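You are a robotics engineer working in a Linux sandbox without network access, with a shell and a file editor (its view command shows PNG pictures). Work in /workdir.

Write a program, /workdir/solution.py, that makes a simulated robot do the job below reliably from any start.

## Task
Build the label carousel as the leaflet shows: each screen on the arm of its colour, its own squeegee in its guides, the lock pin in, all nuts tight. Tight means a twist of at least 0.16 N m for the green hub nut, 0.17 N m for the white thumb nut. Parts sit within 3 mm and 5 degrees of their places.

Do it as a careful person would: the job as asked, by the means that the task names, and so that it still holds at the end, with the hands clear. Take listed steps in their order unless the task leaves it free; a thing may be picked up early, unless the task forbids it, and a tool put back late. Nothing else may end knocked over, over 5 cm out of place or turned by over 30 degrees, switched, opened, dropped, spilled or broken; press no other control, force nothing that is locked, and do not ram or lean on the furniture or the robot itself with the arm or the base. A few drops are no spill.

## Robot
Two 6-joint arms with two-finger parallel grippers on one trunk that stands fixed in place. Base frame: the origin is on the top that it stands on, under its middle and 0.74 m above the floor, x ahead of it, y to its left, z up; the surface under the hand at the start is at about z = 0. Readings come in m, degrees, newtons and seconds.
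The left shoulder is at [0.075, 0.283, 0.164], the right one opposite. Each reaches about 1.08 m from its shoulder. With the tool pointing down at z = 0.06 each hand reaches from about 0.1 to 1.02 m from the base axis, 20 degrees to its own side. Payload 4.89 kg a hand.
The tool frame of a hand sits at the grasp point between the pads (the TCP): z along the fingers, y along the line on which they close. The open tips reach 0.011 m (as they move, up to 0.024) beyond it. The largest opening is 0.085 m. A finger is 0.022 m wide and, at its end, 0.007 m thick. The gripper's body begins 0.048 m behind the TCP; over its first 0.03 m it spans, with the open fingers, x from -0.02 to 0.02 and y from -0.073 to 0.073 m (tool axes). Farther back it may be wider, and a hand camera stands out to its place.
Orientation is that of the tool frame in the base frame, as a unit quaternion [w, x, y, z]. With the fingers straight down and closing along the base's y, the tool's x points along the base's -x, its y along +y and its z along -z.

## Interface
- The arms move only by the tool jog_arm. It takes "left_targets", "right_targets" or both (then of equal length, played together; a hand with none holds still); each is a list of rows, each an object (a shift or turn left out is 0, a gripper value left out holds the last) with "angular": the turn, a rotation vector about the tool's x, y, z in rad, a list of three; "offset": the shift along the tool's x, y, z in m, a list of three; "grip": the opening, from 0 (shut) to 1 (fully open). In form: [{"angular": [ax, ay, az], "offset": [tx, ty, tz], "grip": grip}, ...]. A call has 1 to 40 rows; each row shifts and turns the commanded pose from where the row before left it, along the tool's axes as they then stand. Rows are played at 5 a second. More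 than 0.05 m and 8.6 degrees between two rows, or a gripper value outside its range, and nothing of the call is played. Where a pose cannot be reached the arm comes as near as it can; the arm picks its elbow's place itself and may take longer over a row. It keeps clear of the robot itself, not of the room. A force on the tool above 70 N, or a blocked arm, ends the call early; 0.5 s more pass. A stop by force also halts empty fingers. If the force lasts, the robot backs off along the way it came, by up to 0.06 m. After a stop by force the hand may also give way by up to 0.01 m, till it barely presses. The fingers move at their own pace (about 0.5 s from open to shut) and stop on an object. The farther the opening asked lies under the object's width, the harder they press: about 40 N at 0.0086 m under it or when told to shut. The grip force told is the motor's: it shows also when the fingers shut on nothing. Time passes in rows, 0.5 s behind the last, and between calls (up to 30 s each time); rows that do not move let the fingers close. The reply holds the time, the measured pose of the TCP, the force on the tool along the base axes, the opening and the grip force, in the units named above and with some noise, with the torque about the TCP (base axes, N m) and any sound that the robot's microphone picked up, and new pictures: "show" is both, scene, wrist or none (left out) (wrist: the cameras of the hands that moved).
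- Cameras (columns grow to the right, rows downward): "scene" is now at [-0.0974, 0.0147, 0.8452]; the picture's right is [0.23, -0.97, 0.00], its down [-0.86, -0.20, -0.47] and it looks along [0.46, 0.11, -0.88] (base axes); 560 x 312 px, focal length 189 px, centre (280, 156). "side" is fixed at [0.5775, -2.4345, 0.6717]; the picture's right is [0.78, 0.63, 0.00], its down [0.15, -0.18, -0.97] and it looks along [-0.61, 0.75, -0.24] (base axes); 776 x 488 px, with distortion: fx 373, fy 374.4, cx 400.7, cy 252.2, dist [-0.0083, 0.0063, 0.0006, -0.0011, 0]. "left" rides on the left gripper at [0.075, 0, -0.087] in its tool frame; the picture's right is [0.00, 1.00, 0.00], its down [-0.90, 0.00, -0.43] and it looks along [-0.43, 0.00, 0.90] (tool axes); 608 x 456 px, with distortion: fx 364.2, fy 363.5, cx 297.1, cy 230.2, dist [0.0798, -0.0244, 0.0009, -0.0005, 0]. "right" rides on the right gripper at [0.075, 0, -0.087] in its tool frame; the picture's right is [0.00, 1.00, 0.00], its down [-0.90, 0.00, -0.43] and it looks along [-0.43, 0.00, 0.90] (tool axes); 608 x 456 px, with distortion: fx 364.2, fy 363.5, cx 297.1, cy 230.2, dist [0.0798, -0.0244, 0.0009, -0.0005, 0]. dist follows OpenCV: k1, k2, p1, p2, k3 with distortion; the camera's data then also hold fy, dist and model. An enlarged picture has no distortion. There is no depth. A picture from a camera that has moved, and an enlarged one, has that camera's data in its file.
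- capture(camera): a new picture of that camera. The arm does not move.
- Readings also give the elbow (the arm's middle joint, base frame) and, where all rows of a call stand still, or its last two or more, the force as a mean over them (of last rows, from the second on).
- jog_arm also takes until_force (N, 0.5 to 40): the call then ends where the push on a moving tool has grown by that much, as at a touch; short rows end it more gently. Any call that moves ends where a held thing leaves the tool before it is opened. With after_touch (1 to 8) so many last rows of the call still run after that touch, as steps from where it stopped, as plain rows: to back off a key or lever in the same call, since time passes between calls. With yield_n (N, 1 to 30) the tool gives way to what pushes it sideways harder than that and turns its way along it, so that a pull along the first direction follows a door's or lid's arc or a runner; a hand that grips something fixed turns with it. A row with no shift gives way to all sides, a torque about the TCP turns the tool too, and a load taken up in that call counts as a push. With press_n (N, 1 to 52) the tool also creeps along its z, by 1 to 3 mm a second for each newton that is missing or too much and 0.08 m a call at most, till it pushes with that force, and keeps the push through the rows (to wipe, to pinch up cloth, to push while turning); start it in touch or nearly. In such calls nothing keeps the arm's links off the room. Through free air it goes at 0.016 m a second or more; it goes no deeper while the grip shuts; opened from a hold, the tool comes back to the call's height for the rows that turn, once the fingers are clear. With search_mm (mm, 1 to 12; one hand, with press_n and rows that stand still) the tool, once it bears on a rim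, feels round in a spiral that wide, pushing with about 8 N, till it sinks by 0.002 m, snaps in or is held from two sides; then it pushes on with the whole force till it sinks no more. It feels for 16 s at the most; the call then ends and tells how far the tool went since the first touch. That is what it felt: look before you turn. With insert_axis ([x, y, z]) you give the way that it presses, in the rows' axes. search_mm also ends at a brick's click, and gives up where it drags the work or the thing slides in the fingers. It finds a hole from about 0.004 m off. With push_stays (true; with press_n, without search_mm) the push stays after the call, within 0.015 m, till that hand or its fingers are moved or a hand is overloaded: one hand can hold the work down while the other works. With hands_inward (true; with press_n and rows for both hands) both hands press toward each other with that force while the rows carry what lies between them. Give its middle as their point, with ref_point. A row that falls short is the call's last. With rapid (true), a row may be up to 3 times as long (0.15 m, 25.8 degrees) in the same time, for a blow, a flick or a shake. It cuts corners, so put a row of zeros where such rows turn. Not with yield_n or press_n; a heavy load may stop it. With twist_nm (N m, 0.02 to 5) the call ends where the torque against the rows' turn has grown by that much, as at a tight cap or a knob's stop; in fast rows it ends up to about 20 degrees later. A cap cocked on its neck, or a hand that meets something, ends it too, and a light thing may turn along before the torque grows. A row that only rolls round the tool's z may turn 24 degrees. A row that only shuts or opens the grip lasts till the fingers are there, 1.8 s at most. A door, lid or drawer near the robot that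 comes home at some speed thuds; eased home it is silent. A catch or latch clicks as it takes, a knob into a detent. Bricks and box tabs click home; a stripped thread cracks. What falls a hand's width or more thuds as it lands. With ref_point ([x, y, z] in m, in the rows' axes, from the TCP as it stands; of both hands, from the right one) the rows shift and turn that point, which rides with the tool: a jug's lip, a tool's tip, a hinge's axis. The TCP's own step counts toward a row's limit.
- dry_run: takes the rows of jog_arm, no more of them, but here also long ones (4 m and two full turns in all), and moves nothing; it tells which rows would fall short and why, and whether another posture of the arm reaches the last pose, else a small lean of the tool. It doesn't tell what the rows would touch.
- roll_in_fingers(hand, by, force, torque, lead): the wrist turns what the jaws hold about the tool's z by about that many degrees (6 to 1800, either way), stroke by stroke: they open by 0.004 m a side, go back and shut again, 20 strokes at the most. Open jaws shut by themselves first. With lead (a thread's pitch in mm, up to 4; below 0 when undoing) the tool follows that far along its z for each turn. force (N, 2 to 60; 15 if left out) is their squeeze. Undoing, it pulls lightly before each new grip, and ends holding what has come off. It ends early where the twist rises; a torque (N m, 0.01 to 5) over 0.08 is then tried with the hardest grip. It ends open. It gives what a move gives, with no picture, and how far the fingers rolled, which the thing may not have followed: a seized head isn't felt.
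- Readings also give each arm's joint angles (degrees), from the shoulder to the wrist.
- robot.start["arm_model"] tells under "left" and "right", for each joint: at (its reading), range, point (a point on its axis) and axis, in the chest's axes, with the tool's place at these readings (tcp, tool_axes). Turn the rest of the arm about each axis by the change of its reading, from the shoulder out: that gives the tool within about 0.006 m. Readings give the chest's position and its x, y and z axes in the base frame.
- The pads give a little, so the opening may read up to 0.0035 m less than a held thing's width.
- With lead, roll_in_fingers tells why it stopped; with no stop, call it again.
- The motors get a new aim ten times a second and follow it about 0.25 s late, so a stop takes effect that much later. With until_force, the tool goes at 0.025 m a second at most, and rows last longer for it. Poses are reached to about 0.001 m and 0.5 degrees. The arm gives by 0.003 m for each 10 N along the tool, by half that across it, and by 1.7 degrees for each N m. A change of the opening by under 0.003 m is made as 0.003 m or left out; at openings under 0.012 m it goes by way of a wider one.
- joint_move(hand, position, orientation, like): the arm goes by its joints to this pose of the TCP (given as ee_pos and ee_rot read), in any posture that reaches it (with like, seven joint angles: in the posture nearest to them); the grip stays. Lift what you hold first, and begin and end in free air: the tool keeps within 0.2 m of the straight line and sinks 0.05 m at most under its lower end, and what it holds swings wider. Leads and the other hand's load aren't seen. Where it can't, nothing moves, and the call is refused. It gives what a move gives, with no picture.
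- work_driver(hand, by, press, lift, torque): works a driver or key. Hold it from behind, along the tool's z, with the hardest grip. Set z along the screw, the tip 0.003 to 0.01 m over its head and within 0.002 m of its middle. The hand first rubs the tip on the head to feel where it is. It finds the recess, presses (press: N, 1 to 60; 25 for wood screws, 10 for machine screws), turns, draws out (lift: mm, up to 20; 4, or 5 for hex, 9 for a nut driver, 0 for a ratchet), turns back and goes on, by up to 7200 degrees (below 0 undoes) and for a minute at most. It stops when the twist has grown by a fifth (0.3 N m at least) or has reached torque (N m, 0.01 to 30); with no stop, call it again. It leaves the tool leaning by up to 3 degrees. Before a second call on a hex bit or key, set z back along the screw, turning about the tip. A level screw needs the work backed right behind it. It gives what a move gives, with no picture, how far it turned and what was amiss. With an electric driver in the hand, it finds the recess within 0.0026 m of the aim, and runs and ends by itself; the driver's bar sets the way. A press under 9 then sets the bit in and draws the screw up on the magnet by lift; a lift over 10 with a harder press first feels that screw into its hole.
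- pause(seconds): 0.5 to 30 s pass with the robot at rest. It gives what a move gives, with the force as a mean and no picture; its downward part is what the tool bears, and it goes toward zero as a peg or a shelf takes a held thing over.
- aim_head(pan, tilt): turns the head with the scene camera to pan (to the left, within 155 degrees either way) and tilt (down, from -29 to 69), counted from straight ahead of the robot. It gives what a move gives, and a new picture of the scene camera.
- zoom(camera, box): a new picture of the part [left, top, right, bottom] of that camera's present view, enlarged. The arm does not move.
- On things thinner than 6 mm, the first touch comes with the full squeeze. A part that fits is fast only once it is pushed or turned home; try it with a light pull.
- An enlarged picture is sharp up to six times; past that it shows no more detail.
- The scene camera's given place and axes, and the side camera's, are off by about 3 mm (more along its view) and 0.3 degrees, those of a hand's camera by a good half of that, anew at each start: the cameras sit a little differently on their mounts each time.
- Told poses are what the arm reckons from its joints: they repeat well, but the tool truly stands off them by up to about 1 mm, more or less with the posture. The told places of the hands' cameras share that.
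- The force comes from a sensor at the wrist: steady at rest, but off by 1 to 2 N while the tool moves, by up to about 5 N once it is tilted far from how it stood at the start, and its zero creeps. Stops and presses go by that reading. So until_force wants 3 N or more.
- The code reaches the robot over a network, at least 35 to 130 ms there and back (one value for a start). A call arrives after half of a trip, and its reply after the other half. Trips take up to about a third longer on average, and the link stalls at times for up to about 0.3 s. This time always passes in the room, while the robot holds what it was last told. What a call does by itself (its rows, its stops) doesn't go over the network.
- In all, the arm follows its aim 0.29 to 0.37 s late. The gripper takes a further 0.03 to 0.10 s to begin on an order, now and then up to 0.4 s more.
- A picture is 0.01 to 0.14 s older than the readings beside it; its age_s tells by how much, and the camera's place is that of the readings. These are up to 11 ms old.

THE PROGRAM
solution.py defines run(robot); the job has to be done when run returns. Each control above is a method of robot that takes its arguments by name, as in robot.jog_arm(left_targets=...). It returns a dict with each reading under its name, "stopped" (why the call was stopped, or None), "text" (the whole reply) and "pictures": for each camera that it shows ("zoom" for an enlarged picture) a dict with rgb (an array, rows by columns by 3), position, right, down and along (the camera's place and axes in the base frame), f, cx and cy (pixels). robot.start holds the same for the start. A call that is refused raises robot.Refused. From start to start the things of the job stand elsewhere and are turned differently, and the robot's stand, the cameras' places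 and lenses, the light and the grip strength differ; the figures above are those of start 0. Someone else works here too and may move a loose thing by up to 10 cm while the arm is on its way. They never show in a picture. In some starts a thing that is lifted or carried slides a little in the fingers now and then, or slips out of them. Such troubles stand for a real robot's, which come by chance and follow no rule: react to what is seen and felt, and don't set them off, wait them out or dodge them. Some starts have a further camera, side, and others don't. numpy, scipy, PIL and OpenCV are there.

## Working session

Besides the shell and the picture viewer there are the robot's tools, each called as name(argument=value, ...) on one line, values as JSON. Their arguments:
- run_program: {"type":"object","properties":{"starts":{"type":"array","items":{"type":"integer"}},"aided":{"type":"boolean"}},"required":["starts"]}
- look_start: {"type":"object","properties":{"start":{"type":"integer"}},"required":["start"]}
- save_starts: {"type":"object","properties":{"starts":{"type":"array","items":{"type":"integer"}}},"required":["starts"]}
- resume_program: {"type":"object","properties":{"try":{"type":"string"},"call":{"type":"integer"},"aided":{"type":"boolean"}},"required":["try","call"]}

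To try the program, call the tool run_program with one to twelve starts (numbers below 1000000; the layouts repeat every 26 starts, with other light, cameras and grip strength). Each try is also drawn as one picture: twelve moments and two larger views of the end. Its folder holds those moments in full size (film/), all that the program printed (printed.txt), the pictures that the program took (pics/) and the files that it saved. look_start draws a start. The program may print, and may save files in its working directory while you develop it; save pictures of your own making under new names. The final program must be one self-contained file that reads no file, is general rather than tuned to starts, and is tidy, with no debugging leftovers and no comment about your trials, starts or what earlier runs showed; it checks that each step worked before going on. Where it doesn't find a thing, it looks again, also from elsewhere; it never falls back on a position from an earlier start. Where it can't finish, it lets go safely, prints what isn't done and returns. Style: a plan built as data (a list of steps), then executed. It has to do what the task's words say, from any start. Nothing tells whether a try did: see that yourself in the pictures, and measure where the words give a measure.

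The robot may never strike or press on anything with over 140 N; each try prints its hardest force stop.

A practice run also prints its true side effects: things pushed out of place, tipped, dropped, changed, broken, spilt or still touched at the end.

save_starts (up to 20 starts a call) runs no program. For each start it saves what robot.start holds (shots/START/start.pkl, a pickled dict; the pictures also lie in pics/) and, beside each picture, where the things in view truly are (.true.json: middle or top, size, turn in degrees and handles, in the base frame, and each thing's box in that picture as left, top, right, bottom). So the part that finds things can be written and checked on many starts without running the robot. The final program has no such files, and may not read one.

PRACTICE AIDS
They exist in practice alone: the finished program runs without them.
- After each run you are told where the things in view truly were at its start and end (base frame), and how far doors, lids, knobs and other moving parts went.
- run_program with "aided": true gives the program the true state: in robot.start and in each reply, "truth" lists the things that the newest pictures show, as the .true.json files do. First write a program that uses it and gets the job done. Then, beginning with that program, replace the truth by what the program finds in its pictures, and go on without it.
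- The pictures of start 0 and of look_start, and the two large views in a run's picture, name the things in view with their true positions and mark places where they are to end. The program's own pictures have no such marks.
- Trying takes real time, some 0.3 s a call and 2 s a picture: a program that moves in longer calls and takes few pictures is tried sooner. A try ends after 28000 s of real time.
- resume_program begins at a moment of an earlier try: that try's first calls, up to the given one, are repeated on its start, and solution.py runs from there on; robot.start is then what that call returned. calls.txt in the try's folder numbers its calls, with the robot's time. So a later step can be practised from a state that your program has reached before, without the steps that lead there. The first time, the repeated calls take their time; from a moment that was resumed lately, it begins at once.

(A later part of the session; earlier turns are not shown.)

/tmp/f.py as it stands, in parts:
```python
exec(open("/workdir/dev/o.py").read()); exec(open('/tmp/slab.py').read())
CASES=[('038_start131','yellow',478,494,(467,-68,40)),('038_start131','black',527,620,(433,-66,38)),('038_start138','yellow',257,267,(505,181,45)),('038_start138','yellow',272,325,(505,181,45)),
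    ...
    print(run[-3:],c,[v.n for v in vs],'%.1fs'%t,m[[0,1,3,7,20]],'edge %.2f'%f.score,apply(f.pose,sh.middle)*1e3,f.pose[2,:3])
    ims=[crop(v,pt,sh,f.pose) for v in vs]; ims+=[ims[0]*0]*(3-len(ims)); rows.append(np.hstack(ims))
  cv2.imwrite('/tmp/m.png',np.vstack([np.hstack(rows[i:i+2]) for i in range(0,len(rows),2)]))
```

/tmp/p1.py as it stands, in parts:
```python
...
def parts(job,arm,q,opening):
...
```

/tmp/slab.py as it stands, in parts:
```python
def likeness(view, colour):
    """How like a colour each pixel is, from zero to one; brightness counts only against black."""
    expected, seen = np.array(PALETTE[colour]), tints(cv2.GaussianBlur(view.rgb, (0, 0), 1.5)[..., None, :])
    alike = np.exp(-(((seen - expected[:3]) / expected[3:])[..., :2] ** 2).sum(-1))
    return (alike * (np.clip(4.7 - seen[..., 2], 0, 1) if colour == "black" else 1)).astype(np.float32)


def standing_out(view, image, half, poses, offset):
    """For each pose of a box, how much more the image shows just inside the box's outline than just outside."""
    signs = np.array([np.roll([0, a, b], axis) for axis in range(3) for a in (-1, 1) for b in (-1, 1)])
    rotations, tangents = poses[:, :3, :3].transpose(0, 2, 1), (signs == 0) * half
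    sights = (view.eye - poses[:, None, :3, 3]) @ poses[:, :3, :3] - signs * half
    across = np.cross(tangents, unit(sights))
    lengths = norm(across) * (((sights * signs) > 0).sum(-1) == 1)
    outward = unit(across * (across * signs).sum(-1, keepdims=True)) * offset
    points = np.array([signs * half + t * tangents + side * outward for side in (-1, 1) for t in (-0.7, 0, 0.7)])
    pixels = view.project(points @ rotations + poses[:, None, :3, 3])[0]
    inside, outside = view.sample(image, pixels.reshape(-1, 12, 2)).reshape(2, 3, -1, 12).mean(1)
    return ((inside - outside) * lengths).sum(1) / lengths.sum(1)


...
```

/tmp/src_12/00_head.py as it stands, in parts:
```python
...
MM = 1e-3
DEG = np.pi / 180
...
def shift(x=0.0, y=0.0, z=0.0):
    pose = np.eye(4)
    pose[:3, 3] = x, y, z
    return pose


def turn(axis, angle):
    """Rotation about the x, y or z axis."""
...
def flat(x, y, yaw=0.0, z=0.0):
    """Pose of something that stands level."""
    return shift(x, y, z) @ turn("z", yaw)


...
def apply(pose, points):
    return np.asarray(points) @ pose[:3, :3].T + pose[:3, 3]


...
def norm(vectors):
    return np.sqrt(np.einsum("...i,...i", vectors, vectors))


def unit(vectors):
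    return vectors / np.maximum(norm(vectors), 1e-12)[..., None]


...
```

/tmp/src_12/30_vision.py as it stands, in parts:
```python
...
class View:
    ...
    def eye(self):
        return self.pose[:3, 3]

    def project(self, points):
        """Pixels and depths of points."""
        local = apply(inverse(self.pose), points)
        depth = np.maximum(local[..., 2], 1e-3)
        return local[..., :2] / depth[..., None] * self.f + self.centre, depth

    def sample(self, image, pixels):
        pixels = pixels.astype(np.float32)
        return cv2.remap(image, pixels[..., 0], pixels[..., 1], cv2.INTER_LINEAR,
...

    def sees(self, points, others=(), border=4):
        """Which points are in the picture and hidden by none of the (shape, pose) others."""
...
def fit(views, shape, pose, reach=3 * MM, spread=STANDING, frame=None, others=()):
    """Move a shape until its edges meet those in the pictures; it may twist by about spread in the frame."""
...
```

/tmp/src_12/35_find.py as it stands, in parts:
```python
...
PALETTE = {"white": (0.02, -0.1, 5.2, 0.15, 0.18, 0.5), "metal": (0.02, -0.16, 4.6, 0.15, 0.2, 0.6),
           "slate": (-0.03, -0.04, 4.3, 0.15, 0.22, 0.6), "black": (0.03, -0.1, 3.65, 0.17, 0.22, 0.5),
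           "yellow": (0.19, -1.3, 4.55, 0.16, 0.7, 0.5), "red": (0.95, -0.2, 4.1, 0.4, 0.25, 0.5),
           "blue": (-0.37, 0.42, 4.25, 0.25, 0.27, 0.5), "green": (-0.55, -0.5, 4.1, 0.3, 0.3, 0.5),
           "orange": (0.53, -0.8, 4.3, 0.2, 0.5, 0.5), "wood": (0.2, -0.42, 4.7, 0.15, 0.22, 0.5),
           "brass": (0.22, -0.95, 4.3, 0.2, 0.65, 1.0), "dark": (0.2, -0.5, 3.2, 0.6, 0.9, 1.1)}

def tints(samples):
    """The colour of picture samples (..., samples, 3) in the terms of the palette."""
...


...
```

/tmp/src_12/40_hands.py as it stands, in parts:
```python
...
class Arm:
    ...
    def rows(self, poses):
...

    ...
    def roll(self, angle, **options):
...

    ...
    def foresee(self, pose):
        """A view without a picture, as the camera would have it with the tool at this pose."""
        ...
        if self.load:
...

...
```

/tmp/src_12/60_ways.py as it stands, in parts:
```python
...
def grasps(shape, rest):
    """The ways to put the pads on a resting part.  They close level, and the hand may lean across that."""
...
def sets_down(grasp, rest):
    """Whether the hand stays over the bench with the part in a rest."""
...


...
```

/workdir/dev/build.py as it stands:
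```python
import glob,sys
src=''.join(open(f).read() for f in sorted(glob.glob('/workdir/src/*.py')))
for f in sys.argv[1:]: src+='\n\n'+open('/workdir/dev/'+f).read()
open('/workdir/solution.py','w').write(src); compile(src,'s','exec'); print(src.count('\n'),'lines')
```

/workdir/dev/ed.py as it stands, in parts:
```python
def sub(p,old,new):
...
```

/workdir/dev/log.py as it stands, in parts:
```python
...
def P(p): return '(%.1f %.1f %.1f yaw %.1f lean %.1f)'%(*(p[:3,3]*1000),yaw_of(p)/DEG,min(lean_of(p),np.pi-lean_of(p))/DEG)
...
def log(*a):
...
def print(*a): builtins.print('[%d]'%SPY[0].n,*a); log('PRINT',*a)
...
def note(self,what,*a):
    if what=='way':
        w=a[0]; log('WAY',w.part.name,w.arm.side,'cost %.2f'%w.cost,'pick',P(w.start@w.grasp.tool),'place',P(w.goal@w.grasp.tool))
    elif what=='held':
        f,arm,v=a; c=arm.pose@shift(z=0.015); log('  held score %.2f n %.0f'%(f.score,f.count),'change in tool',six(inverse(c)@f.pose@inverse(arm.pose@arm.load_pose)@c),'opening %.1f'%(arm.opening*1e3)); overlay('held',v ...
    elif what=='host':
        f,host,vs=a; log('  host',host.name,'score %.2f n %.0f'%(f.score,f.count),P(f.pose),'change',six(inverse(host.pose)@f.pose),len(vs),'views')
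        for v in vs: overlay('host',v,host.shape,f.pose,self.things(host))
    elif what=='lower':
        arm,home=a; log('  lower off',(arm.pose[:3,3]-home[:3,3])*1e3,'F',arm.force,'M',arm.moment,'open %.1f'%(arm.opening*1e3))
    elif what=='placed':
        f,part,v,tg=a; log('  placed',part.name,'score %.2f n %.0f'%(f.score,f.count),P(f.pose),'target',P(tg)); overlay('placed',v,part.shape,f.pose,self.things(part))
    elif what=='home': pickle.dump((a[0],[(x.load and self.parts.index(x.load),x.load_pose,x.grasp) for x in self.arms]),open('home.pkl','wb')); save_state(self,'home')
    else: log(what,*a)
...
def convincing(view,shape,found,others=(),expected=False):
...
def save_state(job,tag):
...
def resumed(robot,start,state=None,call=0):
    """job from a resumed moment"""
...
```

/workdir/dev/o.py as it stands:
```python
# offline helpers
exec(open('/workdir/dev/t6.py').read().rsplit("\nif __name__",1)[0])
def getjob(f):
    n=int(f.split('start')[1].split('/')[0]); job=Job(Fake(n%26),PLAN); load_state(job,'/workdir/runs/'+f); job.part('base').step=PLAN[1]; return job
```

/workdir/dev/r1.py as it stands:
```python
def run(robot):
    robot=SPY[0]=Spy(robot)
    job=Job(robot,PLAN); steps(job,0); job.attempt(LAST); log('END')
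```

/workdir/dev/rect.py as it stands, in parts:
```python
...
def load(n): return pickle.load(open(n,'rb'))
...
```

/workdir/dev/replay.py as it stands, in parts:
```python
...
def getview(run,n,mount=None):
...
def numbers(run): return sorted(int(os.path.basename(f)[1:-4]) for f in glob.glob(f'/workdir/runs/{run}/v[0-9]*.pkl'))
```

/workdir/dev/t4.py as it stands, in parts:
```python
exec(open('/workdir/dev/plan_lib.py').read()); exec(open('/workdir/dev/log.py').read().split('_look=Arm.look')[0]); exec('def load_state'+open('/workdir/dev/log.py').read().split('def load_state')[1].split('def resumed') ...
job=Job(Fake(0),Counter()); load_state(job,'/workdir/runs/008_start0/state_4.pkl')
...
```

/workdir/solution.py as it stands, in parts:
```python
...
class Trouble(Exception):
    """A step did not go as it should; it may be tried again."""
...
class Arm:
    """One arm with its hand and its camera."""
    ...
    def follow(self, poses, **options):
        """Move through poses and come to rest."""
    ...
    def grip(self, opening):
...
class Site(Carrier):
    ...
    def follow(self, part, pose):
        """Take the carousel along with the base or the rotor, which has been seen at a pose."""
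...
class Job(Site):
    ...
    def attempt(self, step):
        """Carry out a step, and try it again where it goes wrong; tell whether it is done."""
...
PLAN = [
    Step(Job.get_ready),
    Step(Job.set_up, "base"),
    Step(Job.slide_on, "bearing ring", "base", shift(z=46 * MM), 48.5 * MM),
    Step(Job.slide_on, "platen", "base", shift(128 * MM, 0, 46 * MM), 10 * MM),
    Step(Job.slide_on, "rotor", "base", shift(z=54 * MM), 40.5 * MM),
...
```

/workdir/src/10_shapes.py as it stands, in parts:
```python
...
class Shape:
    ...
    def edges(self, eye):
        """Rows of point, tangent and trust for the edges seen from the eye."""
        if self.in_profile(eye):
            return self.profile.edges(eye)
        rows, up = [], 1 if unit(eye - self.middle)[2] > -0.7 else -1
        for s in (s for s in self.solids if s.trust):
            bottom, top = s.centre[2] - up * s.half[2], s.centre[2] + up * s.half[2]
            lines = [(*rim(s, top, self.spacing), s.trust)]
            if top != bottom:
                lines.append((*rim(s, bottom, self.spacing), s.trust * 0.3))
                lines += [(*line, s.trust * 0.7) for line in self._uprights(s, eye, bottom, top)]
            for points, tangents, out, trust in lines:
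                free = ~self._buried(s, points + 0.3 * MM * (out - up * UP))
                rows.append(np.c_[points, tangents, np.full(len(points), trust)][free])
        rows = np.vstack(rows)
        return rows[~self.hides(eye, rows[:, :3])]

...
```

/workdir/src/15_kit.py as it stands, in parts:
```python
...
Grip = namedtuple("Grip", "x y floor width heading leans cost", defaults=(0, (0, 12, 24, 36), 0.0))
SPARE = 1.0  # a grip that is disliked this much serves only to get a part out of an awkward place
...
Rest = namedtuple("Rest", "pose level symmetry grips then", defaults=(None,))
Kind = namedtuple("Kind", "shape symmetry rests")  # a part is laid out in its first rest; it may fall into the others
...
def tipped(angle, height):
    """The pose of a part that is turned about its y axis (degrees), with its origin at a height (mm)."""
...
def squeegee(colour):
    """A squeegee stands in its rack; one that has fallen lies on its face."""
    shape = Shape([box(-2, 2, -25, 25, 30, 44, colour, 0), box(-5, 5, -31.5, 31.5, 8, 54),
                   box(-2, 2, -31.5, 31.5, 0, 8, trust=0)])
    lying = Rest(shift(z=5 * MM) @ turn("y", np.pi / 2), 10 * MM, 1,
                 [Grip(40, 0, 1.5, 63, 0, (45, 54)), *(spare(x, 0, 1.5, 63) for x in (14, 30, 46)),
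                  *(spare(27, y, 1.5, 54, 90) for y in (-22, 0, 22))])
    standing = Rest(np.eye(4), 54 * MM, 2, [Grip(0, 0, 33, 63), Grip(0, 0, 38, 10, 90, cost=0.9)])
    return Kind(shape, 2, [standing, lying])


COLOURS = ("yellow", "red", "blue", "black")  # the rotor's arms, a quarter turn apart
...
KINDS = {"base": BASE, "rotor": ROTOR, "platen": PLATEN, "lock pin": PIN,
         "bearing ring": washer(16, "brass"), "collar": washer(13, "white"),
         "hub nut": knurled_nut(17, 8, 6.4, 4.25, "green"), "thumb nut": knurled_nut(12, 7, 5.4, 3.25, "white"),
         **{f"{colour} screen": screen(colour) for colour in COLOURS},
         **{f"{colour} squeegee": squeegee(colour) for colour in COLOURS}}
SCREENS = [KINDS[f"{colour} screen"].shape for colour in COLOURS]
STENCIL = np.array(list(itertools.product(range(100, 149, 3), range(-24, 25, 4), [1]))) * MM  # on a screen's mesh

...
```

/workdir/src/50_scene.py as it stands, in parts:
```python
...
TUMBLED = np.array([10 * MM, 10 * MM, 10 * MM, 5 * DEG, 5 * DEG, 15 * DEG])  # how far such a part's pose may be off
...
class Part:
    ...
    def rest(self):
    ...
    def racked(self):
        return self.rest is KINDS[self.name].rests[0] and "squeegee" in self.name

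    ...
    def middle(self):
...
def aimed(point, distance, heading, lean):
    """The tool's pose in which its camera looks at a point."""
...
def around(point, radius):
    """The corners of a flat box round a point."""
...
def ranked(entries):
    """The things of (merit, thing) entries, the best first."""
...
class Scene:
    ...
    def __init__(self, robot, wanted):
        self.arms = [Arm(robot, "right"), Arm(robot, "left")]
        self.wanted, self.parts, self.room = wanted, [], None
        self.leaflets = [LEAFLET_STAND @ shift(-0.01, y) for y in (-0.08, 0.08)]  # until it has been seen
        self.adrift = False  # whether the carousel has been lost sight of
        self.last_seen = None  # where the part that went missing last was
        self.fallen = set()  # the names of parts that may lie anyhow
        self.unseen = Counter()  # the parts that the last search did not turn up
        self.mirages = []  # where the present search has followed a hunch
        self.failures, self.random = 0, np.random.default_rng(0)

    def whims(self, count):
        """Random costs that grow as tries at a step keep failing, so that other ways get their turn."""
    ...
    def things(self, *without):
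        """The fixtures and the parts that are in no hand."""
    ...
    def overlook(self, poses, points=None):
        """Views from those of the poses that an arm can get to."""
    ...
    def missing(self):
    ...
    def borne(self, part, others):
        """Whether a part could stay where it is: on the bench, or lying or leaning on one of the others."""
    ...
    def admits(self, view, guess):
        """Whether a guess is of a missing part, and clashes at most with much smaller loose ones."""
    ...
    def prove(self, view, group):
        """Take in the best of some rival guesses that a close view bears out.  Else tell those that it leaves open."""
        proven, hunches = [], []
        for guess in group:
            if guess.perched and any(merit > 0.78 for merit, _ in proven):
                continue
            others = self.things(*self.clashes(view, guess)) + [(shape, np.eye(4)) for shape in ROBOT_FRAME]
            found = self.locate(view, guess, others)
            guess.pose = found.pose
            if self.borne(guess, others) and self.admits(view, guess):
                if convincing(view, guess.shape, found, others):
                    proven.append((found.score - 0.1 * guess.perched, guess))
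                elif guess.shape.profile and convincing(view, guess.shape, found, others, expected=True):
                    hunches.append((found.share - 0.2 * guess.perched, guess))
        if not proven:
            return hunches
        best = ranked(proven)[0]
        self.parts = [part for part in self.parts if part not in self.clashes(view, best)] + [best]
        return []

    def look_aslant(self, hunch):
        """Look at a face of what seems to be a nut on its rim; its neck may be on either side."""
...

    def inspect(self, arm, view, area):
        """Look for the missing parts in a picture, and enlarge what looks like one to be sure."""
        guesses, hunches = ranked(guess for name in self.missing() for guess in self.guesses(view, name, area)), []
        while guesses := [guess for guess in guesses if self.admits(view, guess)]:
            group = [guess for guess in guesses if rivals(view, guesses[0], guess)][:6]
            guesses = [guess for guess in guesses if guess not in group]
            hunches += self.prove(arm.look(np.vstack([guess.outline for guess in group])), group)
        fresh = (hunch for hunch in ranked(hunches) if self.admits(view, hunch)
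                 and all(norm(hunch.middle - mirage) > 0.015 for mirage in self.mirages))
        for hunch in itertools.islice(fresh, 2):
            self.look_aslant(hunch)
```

```bash
cd /workdir && python - <<'E'
s=open('/tmp/slab.py').read()
a=s.index('def likeness'); b=s.index('def standing_out')
s='''def likeness(view, colour):
    """How like a colour each pixel is, from zero to one."""
    expected = np.array(PALETTE[colour])
    off = tints(cv2.GaussianBlur(view.rgb, (0, 0), 1.5)[..., None, :]) - expected[:3]
    errors = norm((off / expected[3:])[..., :2]) ** 2
    if colour == "black":  # it is less green than the mat, and darker than grey things
        errors += (off[..., :2].sum(-1) / 0.14) ** 2 + (np.maximum(off[..., 2] - 0.2, 0) / 0.6) ** 2
    return np.exp(-errors).astype(np.float32)


'''+s[b:]
open('/tmp/slab.py','w').write(s)
s=open('/tmp/f.py').read()
s=s.replace("    ims=[crop","""    for flip in (np.eye(4),shift(z=0.062)@turn('x',np.pi)):
        p=f.pose@flip; pts=apply(p,[[x,y,0.003] for x in (-0.002,0.002) for y in np.linspace(-0.028,0.028,15)])
        print('     blade',[tints(v.sample(v.rgb,v.project(pts[v.sees(pts,[(sh,p)])][None])[0])[0]) for v in vs if v.sees(pts,[(sh,p)]).any()])
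    if c=='black':
        for v in vs[1:2]: v.rgb=np.repeat((likeness(v,c)*255).astype(np.uint8)[...,None],3,2)
    else: continue
    ims=[crop""").replace("np.vstack([np.hstack(rows[i:i+2]) for i in range(0,len(rows),2)])","np.vstack(rows)")
open('/tmp/f2.py','w').write(s)
E
python /tmp/f2.py 2>&1 | sed 's/array//g'
```

```text
131 yellow [487, 493, 483] 1.5s [0.51 0.5  0.49 0.46 0.41] edge 0.87 [467.75 -66.63  37.83] [ 0.01 -0.16  0.99]
     blade []
     blade [([ 0.17, -1.73,  4.51]), ([ 0.22, -1.5 ,  4.63]), ([ 0.17, -1.38,  4.59])]
131 black [531, 570, 546] 1.2s [0.25 0.24 0.22 0.22 0.2 ] edge 0.66 [432.83 -67.95  73.12] [-0.14 -0.95  0.27]
     blade [([ 0.05, -0.07,  4.36]), ([ 0.1 , -0.21,  3.99]), ([ 0.04, -0.04,  4.26])]
     blade [([ 0.28, -0.35,  3.76]), ([ 0.06, -0.09,  4.34]), ([ 0.06, -0.23,  4.16])]
138 yellow [266, 262, 266] 1.3s [0.53 0.53 0.5  0.48 0.45] edge 0.57 [510.36 184.2   45.32] [0.79 0.   0.62]
     blade [([ 0.19, -1.43,  4.63])]
     blade [([ 0.23, -1.57,  4.15]), ([ 0.22, -1.48,  4.15]), ([ 0.23, -1.57,  4.15])]
138 yellow [321, 313, 317] 1.3s [0.43 0.43 0.43 0.42 0.4 ] edge 0.67 [515.65 184.12  31.27] [ 1.   -0.    0.02]
     blade [([ 0.33, -0.89,  4.29]), ([ 0.31, -0.76,  4.44]), ([ 0.3 , -0.78,  4.45])]
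     blade [([ 0.2, -0.3,  3.1]), ([ 0.17, -0.67,  3.5 ]), ([-0.03, -0.05,  4.36])]
139 yellow [340, 355, 340] 1.4s [0.61 0.6  0.57 0.55 0.44] edge 0.96 [495.47 -73.92  44.95] [ 0.39 -0.54  0.75]
     blade [([ 0.36, -0.88,  3.8 ]), ([ 0.33, -0.92,  4.28]), ([ 0.36, -0.88,  3.8 ])]
     blade [([ 0.16, -1.37,  4.5 ]), ([ 0.17, -1.8 ,  4.55]), ([ 0.16, -1.37,  4.5 ])]
139 black [497, 442, 487] 1.5s [0.27 0.25 0.21 0.19 0.16] edge 0.56 [480.7  -68.76  35.49] [ 0.13 -0.01  0.99]
     blade []
     blade [([ 0.  , -0.03,  4.08]), ([-0.02, -0.06,  4.51]), ([ 0.  , -0.08,  4.03])]
139 blue [422, 442, 518] 1.3s [0.62 0.62 0.61 0.6  0.57] edge 0.80 [448.08  88.05  19.87] [-0.91  0.29 -0.29]
     blade [([ 0.04, -0.08,  3.98]), ([ 0.18, -1.01,  3.91]), ([ 0.17, -0.41,  4.35])]
     blade [([ 0.31, -0.66,  4.53]), ([ 0.32, -0.73,  4.62]), ([ 0.33, -0.83,  4.59])]
140 yellow [291, 291] 1.0s [0.54 0.54 0.51 0.44 0.39] edge 0.78 [531.3  244.17  36.25] [-0.97 -0.13 -0.22]
     blade [([ 0.29, -0.59,  5.12]), ([ 0.29, -0.59,  5.12])]
     blade [([ 0.19, -0.66,  4.29]), ([ 0.19, -0.66,  4.29])]
140 yellow [335, 376, 328] 1.3s [0.35 0.34 0.34 0.33 0.32] edge 0.76 [527.4  244.49  29.21] [-0.96 -0.21  0.19]
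     blade [([ 0.41, -0.94,  4.29]), ([ 0.29, -0.65,  5.03]), ([ 0.33, -0.85,  4.87])]
     blade [([ 0.19, -0.47,  4.77]), ([ 0.27, -0.9 ,  3.87]), ([ 0.05, -0.46,  4.56])]
140 black [422] 0.4s [0.33 0.33 0.32 0.3  0.27] edge 0.93 [486.19 177.3   47.39] [ 0.12 -0.99 -0.12]
     blade [([ 0.06, -0.11,  4.33])]
     blade [([ 0.15, -0.37,  4.06])]
```

View /tmp/m.png

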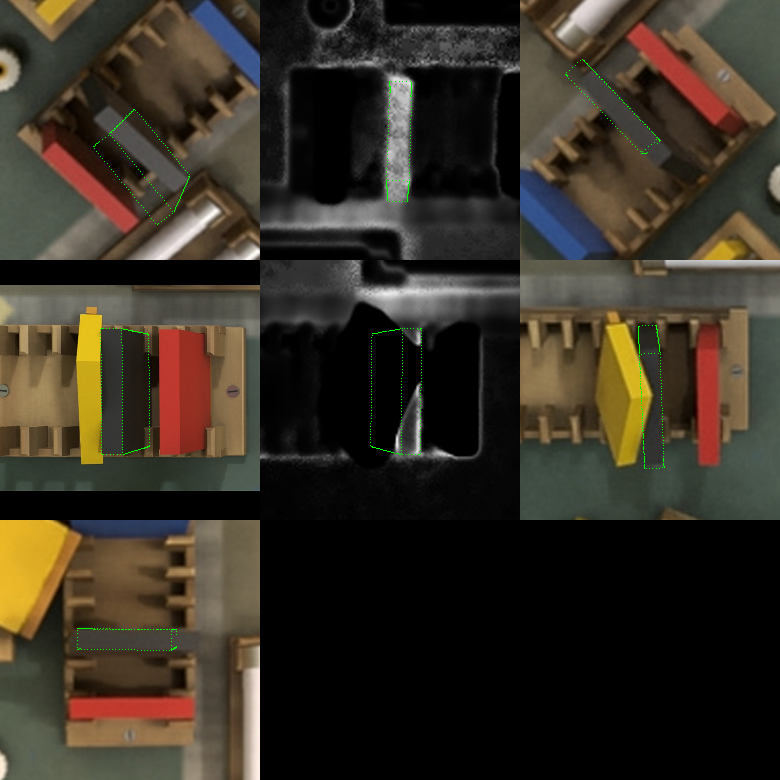

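```bash
cd /workdir && cat dev/ed.py && python - <<'E'
exec(open('/workdir/dev/ed.py').read())
f='/workdir/src/35_find.py'
s=open(f).read().rstrip('\n')
s=s.replace('''"brass": (0.22, -0.95, 4.3, 0.2, 0.65, 1.0), "dark": (0.2, -0.5, 3.2, 0.6, 0.9, 1.1)}''','''"brass": (0.22, -0.95, 4.3, 0.2, 0.65, 1.0), "dark": (0.2, -0.5, 3.2, 0.6, 0.9, 1.1),
           "amber": (0.32, -0.8, 4.5, 0.09, 0.3, 0.6)}''')
s+='''


def likeness(view, colour):
    """How like a colour each pixel is, from zero to one."""
    expected = np.array(PALETTE[colour])
    off = tints(cv2.GaussianBlur(view.rgb, (0, 0), 1.5)[..., None, :]) - expected[:3]
    errors = norm((off / expected[3:])[..., :2]) ** 2
    if colour == "black":  # it is less green than the mat, and darker than grey things
        errors += (off[..., :2].sum(-1) / 0.14) ** 2 + (np.maximum(off[..., 2] - 0.2, 0) / 0.6) ** 2
    return np.exp(-errors).astype(np.float32)


def standing_out(view, image, half, poses, offset):
    """For each pose of a box, how much more the image shows just inside the box's outline than just outside."""
    signs = np.array([np.roll([0, a, b], axis) for axis in range(3) for a in (-1, 1) for b in (-1, 1)])
    tangents = (signs == 0) * half
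    sights = (view.eye - poses[:, None, :3, 3]) @ poses[:, :3, :3] - signs * half
    across = np.cross(tangents, unit(sights))
    lengths = norm(across) * (((sights * signs) > 0).sum(-1) == 1)
    outward = unit(across * (across * signs).sum(-1, keepdims=True)) * offset
    points = np.vstack([signs * half + t * tangents + side * outward for side in (-1, 1) for t in (-0.7, 0, 0.7)])
    pixels = view.project(points @ poses[:, :3, :3].transpose(0, 2, 1) + poses[:, None, :3, 3])[0]
    shown = view.sample(image, pixels).reshape(-1, 2, 3, 12).mean(2)
    return ((shown[:, 0] - shown[:, 1]) * lengths).sum(1) / lengths.sum(1)


def tumble(views, half, colour, place, random, count=2000):
    """Poses near a place in which a box of a colour stands out in all the views, bred from random ones."""
    images = [likeness(view, colour) for view in views]
    points = random.uniform([-0.1, -0.1, 0], [0.1, 0.1, 0.11], (10 * count, 1, 3)) + place * [1, 1, 0]
    shown = np.prod([view.sample(image, view.project(points)[0]) + 0.05 for view, image in zip(views, images)],
                    axis=0, dtype=float)
    poses = np.tile(np.eye(4), (count, 1, 1))
    poses[:, :3, 3] = random.choice(points[:, 0], count, p=shown[:, 0] / shown.sum())
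    poses[:, :3, :3] = Rotation.from_quat(random.normal(size=(count, 4))).as_matrix()
    for offset in np.geomspace(5 * MM, 1.5 * MM, 6):
        blurred = [(view, cv2.GaussianBlur(image, (0, 0), 0.6 * offset * view.f / norm(view.eye - place)))
                   for view, image in zip(views, images)]
        merits = np.full(len(poses), -1.0)
        for _ in range(25):
            tried = poses.copy()
            tried[:, :3, 3] += random.normal(0, 0.6 * offset, (len(poses), 3))
            turned = Rotation.from_rotvec(random.normal(0, offset / half.max(), (len(poses), 3)))
            tried[:, :3, :3] = poses[:, :3, :3] @ turned.as_matrix()
            scores = np.mean([standing_out(view, image, half, tried, offset) for view, image in blurred], axis=0)
            poses[scores > merits], merits = tried[scores > merits], np.maximum(scores, merits)
        poses = poses[np.argsort(-merits)[:len(poses) // 2]]
    return poses


def blade_shows(views, shape, pose, others):
    """How well the pictures bear out that a squeegee's blade is on the side where a pose has it."""
    points, total = apply(pose, BLADE), 0.0
    for view in views:
        alike = view.sample(likeness(view, "amber"), view.project(points[None])[0])[0]
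        total += np.mean((alike - 0.3) * view.sees(points, [(shape, pose), *others]))
    return total


'''
open(f,'w').write(s)
sub('15_kit','''    return Kind(shape, 2, [standing, lying])
''','''    others = [Rest(pose, level * MM, symmetry, [Grip(-11.5, y, level - 36, width, 0, (55,), SPARE)], lying)
              for pose, level, symmetry, y, width in ((tipped(180, 54) @ turn("z", np.pi), 48, 2, 0, 63),
                                                      (shift(z=31.5 * MM) @ turn("x", np.pi / 2), 63, 1, -27, 54))]
    return Kind(shape, 2, [standing, lying, *others])
''')
sub('15_kit','''"""A squeegee stands in its rack; one that has fallen lies on its face."""''','''"""A squeegee stands in its rack; one that has fallen lies on its face, or leans on its head or its end."""''')
sub('15_kit','''STENCIL =''','''SQUEEGEES = {f"{colour} squeegee" for colour in COLOURS}
BLADE = np.array(list(itertools.product((-2, 2), range(-28, 29, 4), [3]))) * MM  # on a squeegee's blade
STENCIL =''')
sub('50_scene','''and "squeegee" in self.name''','''and self.name in SQUEEGEES''')
sub('50_scene','''            self.mirages = []
            for distance''','''            self.mirages = []
            for name in SQUEEGEES & self.missing().keys():
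                self.look_round(Part(name, shift(*self.last_seen)))
            for distance''')
sub('50_scene','''                if convincing(view, guess.shape, found, others):
                    proven.append((found.score - 0.1 * guess.perched, guess))
                elif guess.shape.profile and convincing(view, guess.shape, found, others, expected=True):
''','''                doubtful = guess.name in SQUEEGEES
                if not doubtful and convincing(view, guess.shape, found, others):
                    proven.append((found.score - 0.1 * guess.perched, guess))
                elif (doubtful or guess.shape.profile) and convincing(view, guess.shape, found, others, expected=True):
''')
sub('50_scene','''    def inspect(self''','''    def look_round(self, hunch):
        """Look from several sides at where a squeegee seems to have fallen: it may lean anyhow."""
        self.mirages.append(hunch.middle)
        self.fallen.add(hunch.name)
        shape, others, first = hunch.shape, self.things(), self.random.uniform(0, 360)
        sides = (flat(*hunch.middle[:2], (first + heading) * DEG) @ aimed([0.06, 0, 0.04], distance, 0, lean * DEG)
                 for distance, lean in ((0.3, -15), (0.4, 0)) for heading in (0, 90, 180, 270, 45, 135, 225, 315))
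        views = list(itertools.islice(self.overlook(sides, around(hunch.middle, 0.1)), 4))
        poses = tumble(views, shape.halves[1], shape.solids[0].colour, hunch.middle, self.random) if views else []
        fits = [fit(views, shape, pose @ shift(*-shape.centres[1]), spread=TUMBLED, others=others) for pose in poses[:8]]
        proven = []
        for found in fits:
            pose = max((found.pose, found.pose @ shift(*2 * shape.centres[1]) @ turn("x", np.pi)),
                       key=lambda pose: blade_shows(views, shape, pose, others) + 0.1 * pose[2, 2])
            part = max((Part(hunch.name, pose), Part(hunch.name, pose @ turn("z", np.pi))),
                       key=lambda part: part.rest.pose[2, :3] @ part.pose[2, :3])
            self.note("round", found, part, views)
            if found.score > 0.62 and self.borne(part, others) and self.admits(views[0], part):
                proven.append((found.score, part))
        self.parts += ranked(proven)[:1]

    def inspect(self''')
sub('50_scene','''mirage) > 0.015 for''','''mirage) > 0.8 * hunch.shape.radius for''')
sub('50_scene','''            self.look_aslant(hunch)
''','''            (self.look_round if hunch.name in SQUEEGEES else self.look_aslant)(hunch)
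''')
s=open('/workdir/dev/log.py').read()
s=s.replace("    elif what=='home':","""    elif what=='round':
        f,part,vs=a; log('  round',part.name,'score %.2f share %.2f'%(f.score,f.share),part.middle*1e3,part.pose[2,:3],'borne',self.borne(part,self.things()),[v.n for v in vs])
    elif what=='home':""")
open('/workdir/dev/log.py','w').write(s)
E
python dev/build.py log.py r1.py; grep -n "STATE 20\|left the\|slip" runs/033_start149/log.txt | cut -c1-250; grep -n "STATE 20" runs/033*/log.txt runs/025*/log.txt | cut -c1-100; grep -h -B3 "leaves\|has left\|left the" runs/033_start149/log.txt | cut -c1-220 | tail -8
```

```text
def sub(p,old,new):
    p='/workdir/'+p; s=open(p).read(); assert s.count(old)==1,(p,old[:70],s.count(old)); open(p,'w').write(s.replace(old,new))
def between(p,a,b,new):
    p='/workdir/'+p; s=open(p).read(); assert s.count(a)==1,(p,a,s.count(a)); i=s.index(a); j=len(s) if b is None else s.index(b,i); open(p,'w').write(s[:i]+new+s[j:])
2561 lines
187:[361 t620 c75]      > jog_arm {} stopped in row 6 (left hand): the held thing left the tool; the commanded pose is now the measured one
188:[361 t620 c75] PRINT slide on red screen (rotor): the left arm did not get where it was sent (stopped in row 6 (left hand): the held thing left the tool; the commanded pose is now the measured one)
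210:[398 t688 c100]      > jog_arm {} stopped in row 6 (left hand): the held thing left the tool; the commanded pose is now the measured one
211:[398 t688 c100] PRINT slide on blue screen (rotor): the left arm did not get where it was sent (stopped in row 6 (left hand): the held thing left the tool; the commanded pose is now the measured one)
253:[477 t844 c146]      > jog_arm {} stopped in row 9 (left hand): the held thing left the tool; the commanded pose is now the measured one
254:[477 t844 c146] PRINT slide on black screen (rotor): the left arm did not get where it was sent (stopped in row 9 (left hand): the held thing left the tool; the commanded pose is now the measured one)
650:[980 t1926 c333] STATE 20
729:[1097 t2125 c337]      > jog_arm {} stopped in row 7 (left hand): the held thing left the tool; the commanded pose is now the measured one
730:[1097 t2125 c337] PRINT slide on blue squeegee (blue screen): the left arm did not get where it was sent (stopped in row 7 (left hand): the held thing left the tool; the commanded pose is now the measured one)
runs/033_start132/log.txt:346:[655 t1272 c89] STATE 20
runs/033_start135/log.txt:397:[748 t1505 c180] STATE 20
runs/033_start137/log.txt:374:[726 t1466 c72] STATE 20
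runs/033_start147/log.txt:398:[783 t1480 c71] STATE 20
runs/033_start149/log.txt:650:[980 t1926 c333] STATE 20
runs/033_start155/log.txt:410:[794 t1631 c145] STATE 20
runs/025_start44/log.txt:370:[781 t1469 c75] STATE 20
runs/025_start65/log.txt:322:[685 t1260 c81] STATE 20
runs/025_start72/log.txt:377:[774 t1484 c97] STATE 20
[477 t844 c146]      > jog_arm {} stopped in row 9 (left hand): the held thing left the tool; the commanded pose is now the measured one
[477 t844 c146] PRINT slide on black screen (rotor): the left arm did not get where it was sent (stopped in row 9 (left hand): the held thing left the tool; the commanded pose is now the measured one)
--
[1088 t2114 c337]   check blue squeegee (550.6 281.2 6.2 yaw 0.1 lean 0.0) score 0.99 n 125 col 0.51 OK
[1090 t2115 c337]      > dry_run {} every row is in reach
[1096 t2123 c337]      > dry_run {} every row is in reach
[1097 t2125 c337]      > jog_arm {} stopped in row 7 (left hand): the held thing left the tool; the commanded pose is now the measured one
[1097 t2125 c337] PRINT slide on blue squeegee (blue screen): the left arm did not get where it was sent (stopped in row 7 (left hand): the held thing left the tool; the commanded pose is now the measured one)Traceback (most recent call last):
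  File "<stdin>", line 68, in <module>
  File "<string>", line 2, in sub
FileNotFoundError: [Errno 2] No such file or directory: '/workdir/15_kit'
```

```bash
cd /workdir && sed -i "s#p='/workdir/'+p;#p='/workdir/'+(p if '/' in p else 'src/'+p+'.py');#" dev/ed.py && python - <<'E'
exec(open('/workdir/dev/ed.py').read())
sub('15_kit','''    return Kind(shape, 2, [standing, lying])
''','''    others = [Rest(pose, level * MM, symmetry, [Grip(-11.5, y, level - 26, width, 0, (55,), SPARE)], lying)
              for pose, level, symmetry, y, width in ((shift(z=54 * MM) @ turn("x", np.pi), 48, 2, 0, 63),
                                                      (shift(z=31.5 * MM) @ turn("x", np.pi / 2), 63, 1, -27, 54))]
    return Kind(shape, 2, [standing, lying, *others])
''')
sub('15_kit','''"""A squeegee stands in its rack; one that has fallen lies on its face."""''','''"""A squeegee stands in its rack; one that has fallen lies on its face, or leans on its head or its end."""''')
sub('15_kit','''STENCIL =''','''SQUEEGEES = {f"{colour} squeegee" for colour in COLOURS}
BLADE = np.array(list(itertools.product((-2, 2), range(-28, 29, 4), [3]))) * MM  # on a squeegee's blade
STENCIL =''')
sub('50_scene','''and "squeegee" in self.name''','''and self.name in SQUEEGEES''')
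sub('50_scene','''            self.mirages = []
            for distance''','''            self.mirages = []
            for name in SQUEEGEES & self.missing().keys():
                self.look_round(Part(name, shift(*self.last_seen)))
            for distance''')
sub('50_scene','''                if convincing(view, guess.shape, found, others):
                    proven.append((found.score - 0.1 * guess.perched, guess))
                elif guess.shape.profile and convincing(view, guess.shape, found, others, expected=True):
''','''                doubtful = guess.name in SQUEEGEES
                if not doubtful and convincing(view, guess.shape, found, others):
                    proven.append((found.score - 0.1 * guess.perched, guess))
                elif (doubtful or guess.shape.profile) and convincing(view, guess.shape, found, others, expected=True):
''')
sub('50_scene','''    def inspect(self''','''    def look_round(self, hunch):
        """Look from several sides at where a squeegee seems to have fallen: it may lean anyhow."""
        self.mirages.append(hunch.middle)
        self.fallen.add(hunch.name)
        shape, others, first = hunch.shape, self.things(), self.random.uniform(0, 360)
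        sides = (flat(*hunch.middle[:2], (first + heading) * DEG) @ aimed([0.06, 0, 0.04], distance, 0, lean * DEG)
                 for distance, lean in ((0.3, -15), (0.4, 0)) for heading in (0, 90, 180, 270, 45, 135, 225, 315))
        views = list(itertools.islice(self.overlook(sides, around(hunch.middle, 0.1)), 4))
        poses = tumble(views, shape.halves[1], shape.solids[0].colour, hunch.middle, self.random) if views else []
        proven = []
        for pose in poses[:8]:
            found = fit(views, shape, pose @ shift(*-shape.centres[1]), spread=TUMBLED, others=others)
            pose = max((found.pose, found.pose @ shift(*2 * shape.centres[1]) @ turn("x", np.pi)),
                       key=lambda pose: blade_shows(views, shape, pose, others) + 0.1 * pose[2, 2])
            part = max((Part(hunch.name, pose), Part(hunch.name, pose @ turn("z", np.pi))),
                       key=lambda part: part.rest.pose[2, :3] @ part.pose[2, :3])
            self.note("round", found, part, views)
            if found.score > 0.62 and self.borne(part, others) and self.admits(views[0], part):
                proven.append((found.score, part))
        self.parts += ranked(proven)[:1]

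    def inspect(self''')
sub('50_scene','''mirage) > 0.015 for''','''mirage) > 0.8 * hunch.shape.radius for''')
sub('50_scene','''            self.look_aslant(hunch)
''','''            (self.look_round if hunch.name in SQUEEGEES else self.look_aslant)(hunch)
''')
s=open('/workdir/dev/log.py').read()
s=s.replace("    elif what=='home':","""    elif what=='round':
        f,part,vs=a; log('  round',part.name,'score %.2f share %.2f'%(f.score,f.share),part.middle*1e3,part.pose[2,:3],'borne',self.borne(part,self.things()),[v.n for v in vs])
    elif what=='home':""")
open('/workdir/dev/log.py','w').write(s)
E
python dev/build.py log.py r1.py; cat > /tmp/g.py <<'E'
exec(open("/workdir/dev/o.py").read())
k=KINDS['red squeegee']
for r in k.rests:
    g=list(grasps(k.shape,r)); print(r.pose[2,:3],len(g),sum(sets_down(x,k.rests[1]) for x in g))
job=getjob('033_start132/state_20.pkl')
for d,l in ((0.3,-15),(0.4,0)):
    v=job.arms[0].foresee(aimed([0.06,0,0.04],d,0,l*DEG)); pts=np.array([[0,0,0.04],[0.08,0,0.04],[-0.08,0,0.04],[0,0.08,0.04],[0.08,0.08,0.04],[-0.08,0.08,0.04]])
    print(v.eye,v.project(pts)[0].round().tolist(),v.sees(pts), P(aimed([0.06,0,0.04],d,0,l*DEG)))
E
python /tmp/g.py
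```

```text
2592 lines
[0. 0. 1.] 14 0
[-1.  0.  0.] 116 102
[ 0.  0. -1.] 4 2
[0. 1. 0.] 4 2
[-0.13  0.    0.27] [[297.0, 167.0], [297.0, 248.0], [297.0, 45.0], [409.0, 167.0], [390.0, 248.0], [436.0, 45.0]] [ True  True  True  True  True  True] (-39.9 0.0 203.5 yaw 180.0 lean 15.0)
[-0.11  0.    0.4 ] [[297.0, 177.0], [297.0, 246.0], [297.0, 95.0], [375.0, 177.0], [368.0, 246.0], [383.0, 95.0]] [ True  True  True  True  True  True] (-37.2 0.0 314.0 yaw 180.0 lean 0.0)
```

```bash
cd /workdir && cat > dev/x.py <<'E'
# practice: drop squeegees on the way, recover them
RNG=np.random.default_rng(int(time.time()*1000)%100000); DROPS=Counter()
_reach=Arm.reach
def reach(self,poses,**k):
    if self.load and len(poses)>9 and not DROPS[self.load.name] and self.offers:
        DROPS[self.load.name]+=1; self.follow(poses[:RNG.integers(4,len(poses)+1)]); log('INJECT',self.load.name,P(self.pose@self.load_pose))
        self.grip(self.grasp.width+12*MM); self.rest(); self.grip(self.grasp.width-10*MM); raise Trouble('injected drop')
    _reach(self,poses,**k)
Arm.reach=reach
def run(robot):
    robot,job=resumed(robot,132,'033_start132/state_20.pkl',655); robot.n=0
    try:
        for i in (20,21,22,23):
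            save_state(job,i); log('TEST',i,job.attempt(PLAN[i]))
    except Exception: print(traceback.format_exc())
TRIES=5
E
python dev/build.py log.py x.py && python -c "import ast;ast.parse(open('/workdir/solution.py').read());print('ok')"
```

```text
2605 lines
ok
```

resume_program(try="033_start132", call=655, aided=true)

```text
start 132: the program ran to its end; ended at 1315 s after 29 calls; force stops 0; side effects: none; picture: runs/039_start132/film.png
truly, at the start (base frame, m): carousel base middle [0.313, 0.459, 0.047], turned -88.0 degrees; white platen middle [0.364, 0.318, 0.006], turned -92.0 degrees; four-armed rotor middle [0.378, 0.7, 0.017], turned -168.0 degrees; yellow screen middle [0.516, 0.326, 0.014], turned 9.0 degrees; small yellow squeegee middle [0.517, 0.181, 0.033], turned -90.0 degrees; red screen middle [0.165, 0.621, 0.014], turned 166.0 degrees; small red squeegee middle [0.449, 0.181, 0.033], turned -90.0 degrees; blue screen middle [0.533, 0.599, 0.014], turned -178.0 degrees; small blue squeegee middle [0.551, 0.181, 0.033], turned -90.0 degrees; black screen middle [0.216, 0.289, 0.014], turned 78.0 degrees; small black squeegee middle [0.483, 0.181, 0.033], turned -90.0 degrees; orange lock pin middle [0.436, 0.565, 0.007], turned 0.0 degrees; green hub nut middle [0.469, 0.483, 0.008], turned 59.0 degrees; white thumb nut middle [0.615, 0.198, 0.008], turned -158.0 degrees; white thumb nut middle [0.353, 0.241, 0.008], turned -116.0 degrees; white thumb nut middle [0.401, 0.253, 0.008], turned -97.0 degrees
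truly, at the end (base frame, m): carousel base middle [0.313, 0.459, 0.047], turned -88.0 degrees; white platen middle [0.246, 0.457, 0.052], turned -88.0 degrees; four-armed rotor middle [0.375, 0.46, 0.071], turned -89.0 degrees; white collar middle [0.375, 0.461, 0.078], turned -170.0 degrees; yellow screen middle [0.271, 0.457, 0.076], turned -88.0 degrees; small yellow squeegee middle [0.533, 0.355, 0.005], turned -174.0 degrees; red screen middle [0.376, 0.356, 0.076], turned 0.0 degrees; small red squeegee middle [0.449, 0.181, 0.033], turned -90.0 degrees; blue screen middle [0.479, 0.463, 0.076], turned 91.0 degrees; black screen middle [0.372, 0.564, 0.076], turned -179.0 degrees; small black squeegee middle [0.483, 0.181, 0.033], turned -90.0 degrees; orange lock pin middle [0.349, 0.434, 0.061], turned -95.0 degrees; green hub nut middle [0.374, 0.46, 0.09], turned 57.0 degrees; white thumb nut middle [0.376, 0.4, 0.085], turned -39.0 degrees; white thumb nut middle [0.315, 0.459, 0.085], turned -22.0 degrees; white thumb nut middle [0.435, 0.462, 0.085], turned 53.0 degrees
[17] slide on yellow squeegee (yellow screen): injected drop
[17] slide on yellow squeegee (yellow screen): the yellow squeegee is not in the fingers
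[29] Traceback (most recent call last):
  File "solution.py", line 2603, in run
    save_state(job,i); log('TEST',i,job.attempt(PLAN[i]))
                                    ~~~~~~~~~~~^^^^^^^^^
  File "solution.py", line 2441, in attempt
    step.skill(self, step)
    ~~~~~~~~~~^^^^^^^^^^^^
  File "solution.py", line 2363, in slide_on
    arm = self.fetch(step)
  File "solution.py", line 2108, in fetch
    self.search(step)
    ~~~~~~~~~~~^^^^^^
  File "solution.py", line 1472, in search
    self.look_round(Part(name, shift(*self.last_seen)))
    ~~~~~~~~~~~~~~~^^^^^^^^^^^^^^^^^^^^^^^^^^^^^^^^^^^^
  File "solution.py", line 1569, in look_round
    poses = tumble(views, shape.halves[1], shape.solids[0].colour, hunch.middle, self.random) if views else []
            ~~~~~~^^^^^^^^^^^^^^^^^^^^^^^^^^^^^^^^^^^^^^^^^^^^^^^^^^^^^^^^^^^^^^^^^^^^^^^^^^^
  File "solution.py", line 963, in tumble
    scores = np.mean([standing_out(view, image, half, tried, offset) for view, image in blurred], axis=0)
                      ~~~~~~~~~~~~^^^^^^^^^^^^^^^^^^^^^^^^^^^^^^^^^^
  File "solution.py", line 940, in standing_out
    pixels = view.project(points @ poses[:, :3, :3].transpose(0, 2, 1) + poses[:, None, :3, 3])[0]
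                          ~~~~~~~^~~~~~~~~~~~~~~~~~~~~~~~~~~~~~~~~~~~~
ValueError: operands could not be broadcast together with remapped shapes [original->remapped]: (12000,12,3)->(12000,newaxis,newaxis) (2000,3,3)->(2000,newaxis,newaxis)  and requested shape (12,3)
```

```bash
cd /workdir && python - <<'E'
exec(open('/workdir/dev/ed.py').read())
sub('35_find','points = np.vstack([signs * half + t','points = np.hstack([signs * half + t')
E
python dev/build.py log.py x.py; cat > /tmp/g.py <<'E'
exec(open("/workdir/dev/o.py").read())
job=getjob('033_start132/state_20.pkl'); run='039_start132'
print(numbers(run)); vs=[getview(run,n) for n in numbers(run)[-4:]]
job.parts.remove(job.part('yellow squeegee'))
job.overlook=lambda *a: iter(vs)
job.note=lambda w,f,part,v: print('%.2f %.2f'%(f.score,f.share),part.middle*1e3,part.pose[2,:3],part.pose[:2,2])
t=time.time(); job.look_round(Part('yellow squeegee',shift(0.52,0.31,0))); print(time.time()-t,job.parts[-1].name)
E
grep INJECT runs/039_start132/log.txt; python /tmp/g.py
```

```text
2605 lines
[14 t1293 c1] INJECT yellow squeegee (387.5 392.7 124.1 yaw 1.1 lean 1.7)
[5, 20, 23, 26, 29]
0.97 0.70 [533.68 354.57   4.61] [-1.    0.01 -0.01] [ 0.11 -0.99]
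0.88 0.74 [533.65 354.4    4.68] [-1.    0.01 -0.  ] [ 0.11 -0.99]
0.97 0.70 [533.69 354.57   4.61] [-1.    0.01 -0.  ] [ 0.11 -0.99]
0.97 0.70 [533.69 354.56   4.61] [-1.    0.01 -0.  ] [ 0.11 -0.99]
0.97 0.70 [533.69 354.56   4.61] [-1.    0.01 -0.01] [ 0.11 -0.99]
0.88 0.73 [533.63 354.37   4.69] [-1.  0. -0.] [ 0.11 -0.99]
0.97 0.70 [533.69 354.57   4.61] [-1.    0.01 -0.  ] [ 0.11 -0.99]
0.88 0.73 [533.63 354.37   4.69] [-1.  0. -0.] [ 0.11 -0.99]
4.568037033081055 yellow squeegee
```

```bash
cd /workdir && python - <<'E'
exec(open('/workdir/dev/ed.py').read())
sub('35_find','random.uniform([-0.1, -0.1, 0], [0.1, 0.1, 0.11], (10 * count, 1, 3))','random.uniform([-0.15, -0.15, 0], [0.15, 0.15, 0.12], (15 * count, 1, 3))')
E
python dev/build.py log.py x.py; python /tmp/g.py | tail -2
```

```text
2605 lines
0.97 0.70 [533.68 354.57   4.62] [-1.    0.01 -0.01] [ 0.11 -0.99]
4.619082450866699 yellow squeegee
```

resume_program(try="033_start132", call=655, aided=true)

```text
start 132: the program ran to its end; ended at 1926 s after 297 calls; force stops 0; side effects: none; picture: runs/040_start132/film.png
truly, at the start (base frame, m): carousel base middle [0.313, 0.459, 0.047], turned -88.0 degrees; white platen middle [0.364, 0.318, 0.006], turned -92.0 degrees; four-armed rotor middle [0.378, 0.7, 0.017], turned -168.0 degrees; yellow screen middle [0.516, 0.326, 0.014], turned 9.0 degrees; small yellow squeegee middle [0.517, 0.181, 0.033], turned -90.0 degrees; red screen middle [0.165, 0.621, 0.014], turned 166.0 degrees; small red squeegee middle [0.449, 0.181, 0.033], turned -90.0 degrees; blue screen middle [0.533, 0.599, 0.014], turned -178.0 degrees; small blue squeegee middle [0.551, 0.181, 0.033], turned -90.0 degrees; black screen middle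 [0.216, 0.289, 0.014], turned 78.0 degrees; small black squeegee middle [0.483, 0.181, 0.033], turned -90.0 degrees; orange lock pin middle [0.436, 0.565, 0.007], turned 0.0 degrees; green hub nut middle [0.469, 0.483, 0.008], turned 59.0 degrees; white thumb nut middle [0.615, 0.198, 0.008], turned -158.0 degrees; white thumb nut middle [0.353, 0.241, 0.008], turned -116.0 degrees; white thumb nut middle [0.401, 0.253, 0.008], turned -97.0 degrees
truly, at the end (base frame, m): carousel base middle [0.313, 0.459, 0.047], turned -88.0 degrees; four-armed rotor middle [0.375, 0.461, 0.071], turned -89.0 degrees; yellow screen middle [0.27, 0.458, 0.076], turned -88.0 degrees; small yellow squeegee middle [0.56, 0.39, 0.005], turned 20.0 degrees; red screen middle [0.376, 0.357, 0.076], turned 0.0 degrees; small red squeegee middle [0.376, 0.301, 0.091], turned 0.0 degrees; blue screen middle [0.479, 0.464, 0.076], turned 91.0 degrees; small blue squeegee middle [0.535, 0.466, 0.091], turned -89.0 degrees; black screen middle [0.372, 0.565, 0.076], turned -179.0 degrees; small black squeegee middle [0.372, 0.621, 0.091], turned 1.0 degrees; orange lock pin middle [0.35, 0.434, 0.061], turned -95.0 degrees; green hub nut middle [0.374, 0.46, 0.09], turned 57.0 degrees; white thumb nut middle [0.373, 0.521, 0.085], turned -141.0 degrees; white thumb nut middle [0.376, 0.401, 0.085], turned -39.0 degrees; white thumb nut middle [0.315, 0.459, 0.086], turned -22.0 degrees; white thumb nut middle [0.435, 0.462, 0.085], turned 54.0 degrees
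[16] slide on yellow squeegee (yellow screen): injected drop
[16] slide on yellow squeegee (yellow screen): the yellow squeegee is not in the fingers
[68] slide on yellow squeegee (yellow screen): the yellow squeegee cannot be reached
[81] slide on yellow squeegee (yellow screen): the yellow squeegee cannot be reached
[93] slide on yellow squeegee (yellow screen): the yellow squeegee cannot be reached
[123] slide on red squeegee (red screen): injected drop
[123] slide on red squeegee (red screen): the red squeegee is not in the fingers
[195] slide on blue squeegee (blue screen): injected drop
[195] slide on blue squeegee (blue screen): the blue squeegee is not in the fingers
[236] slide on black squeegee (black screen): injected drop
[236] slide on black squeegee (black screen): the black squeegee is not in the fingers
```

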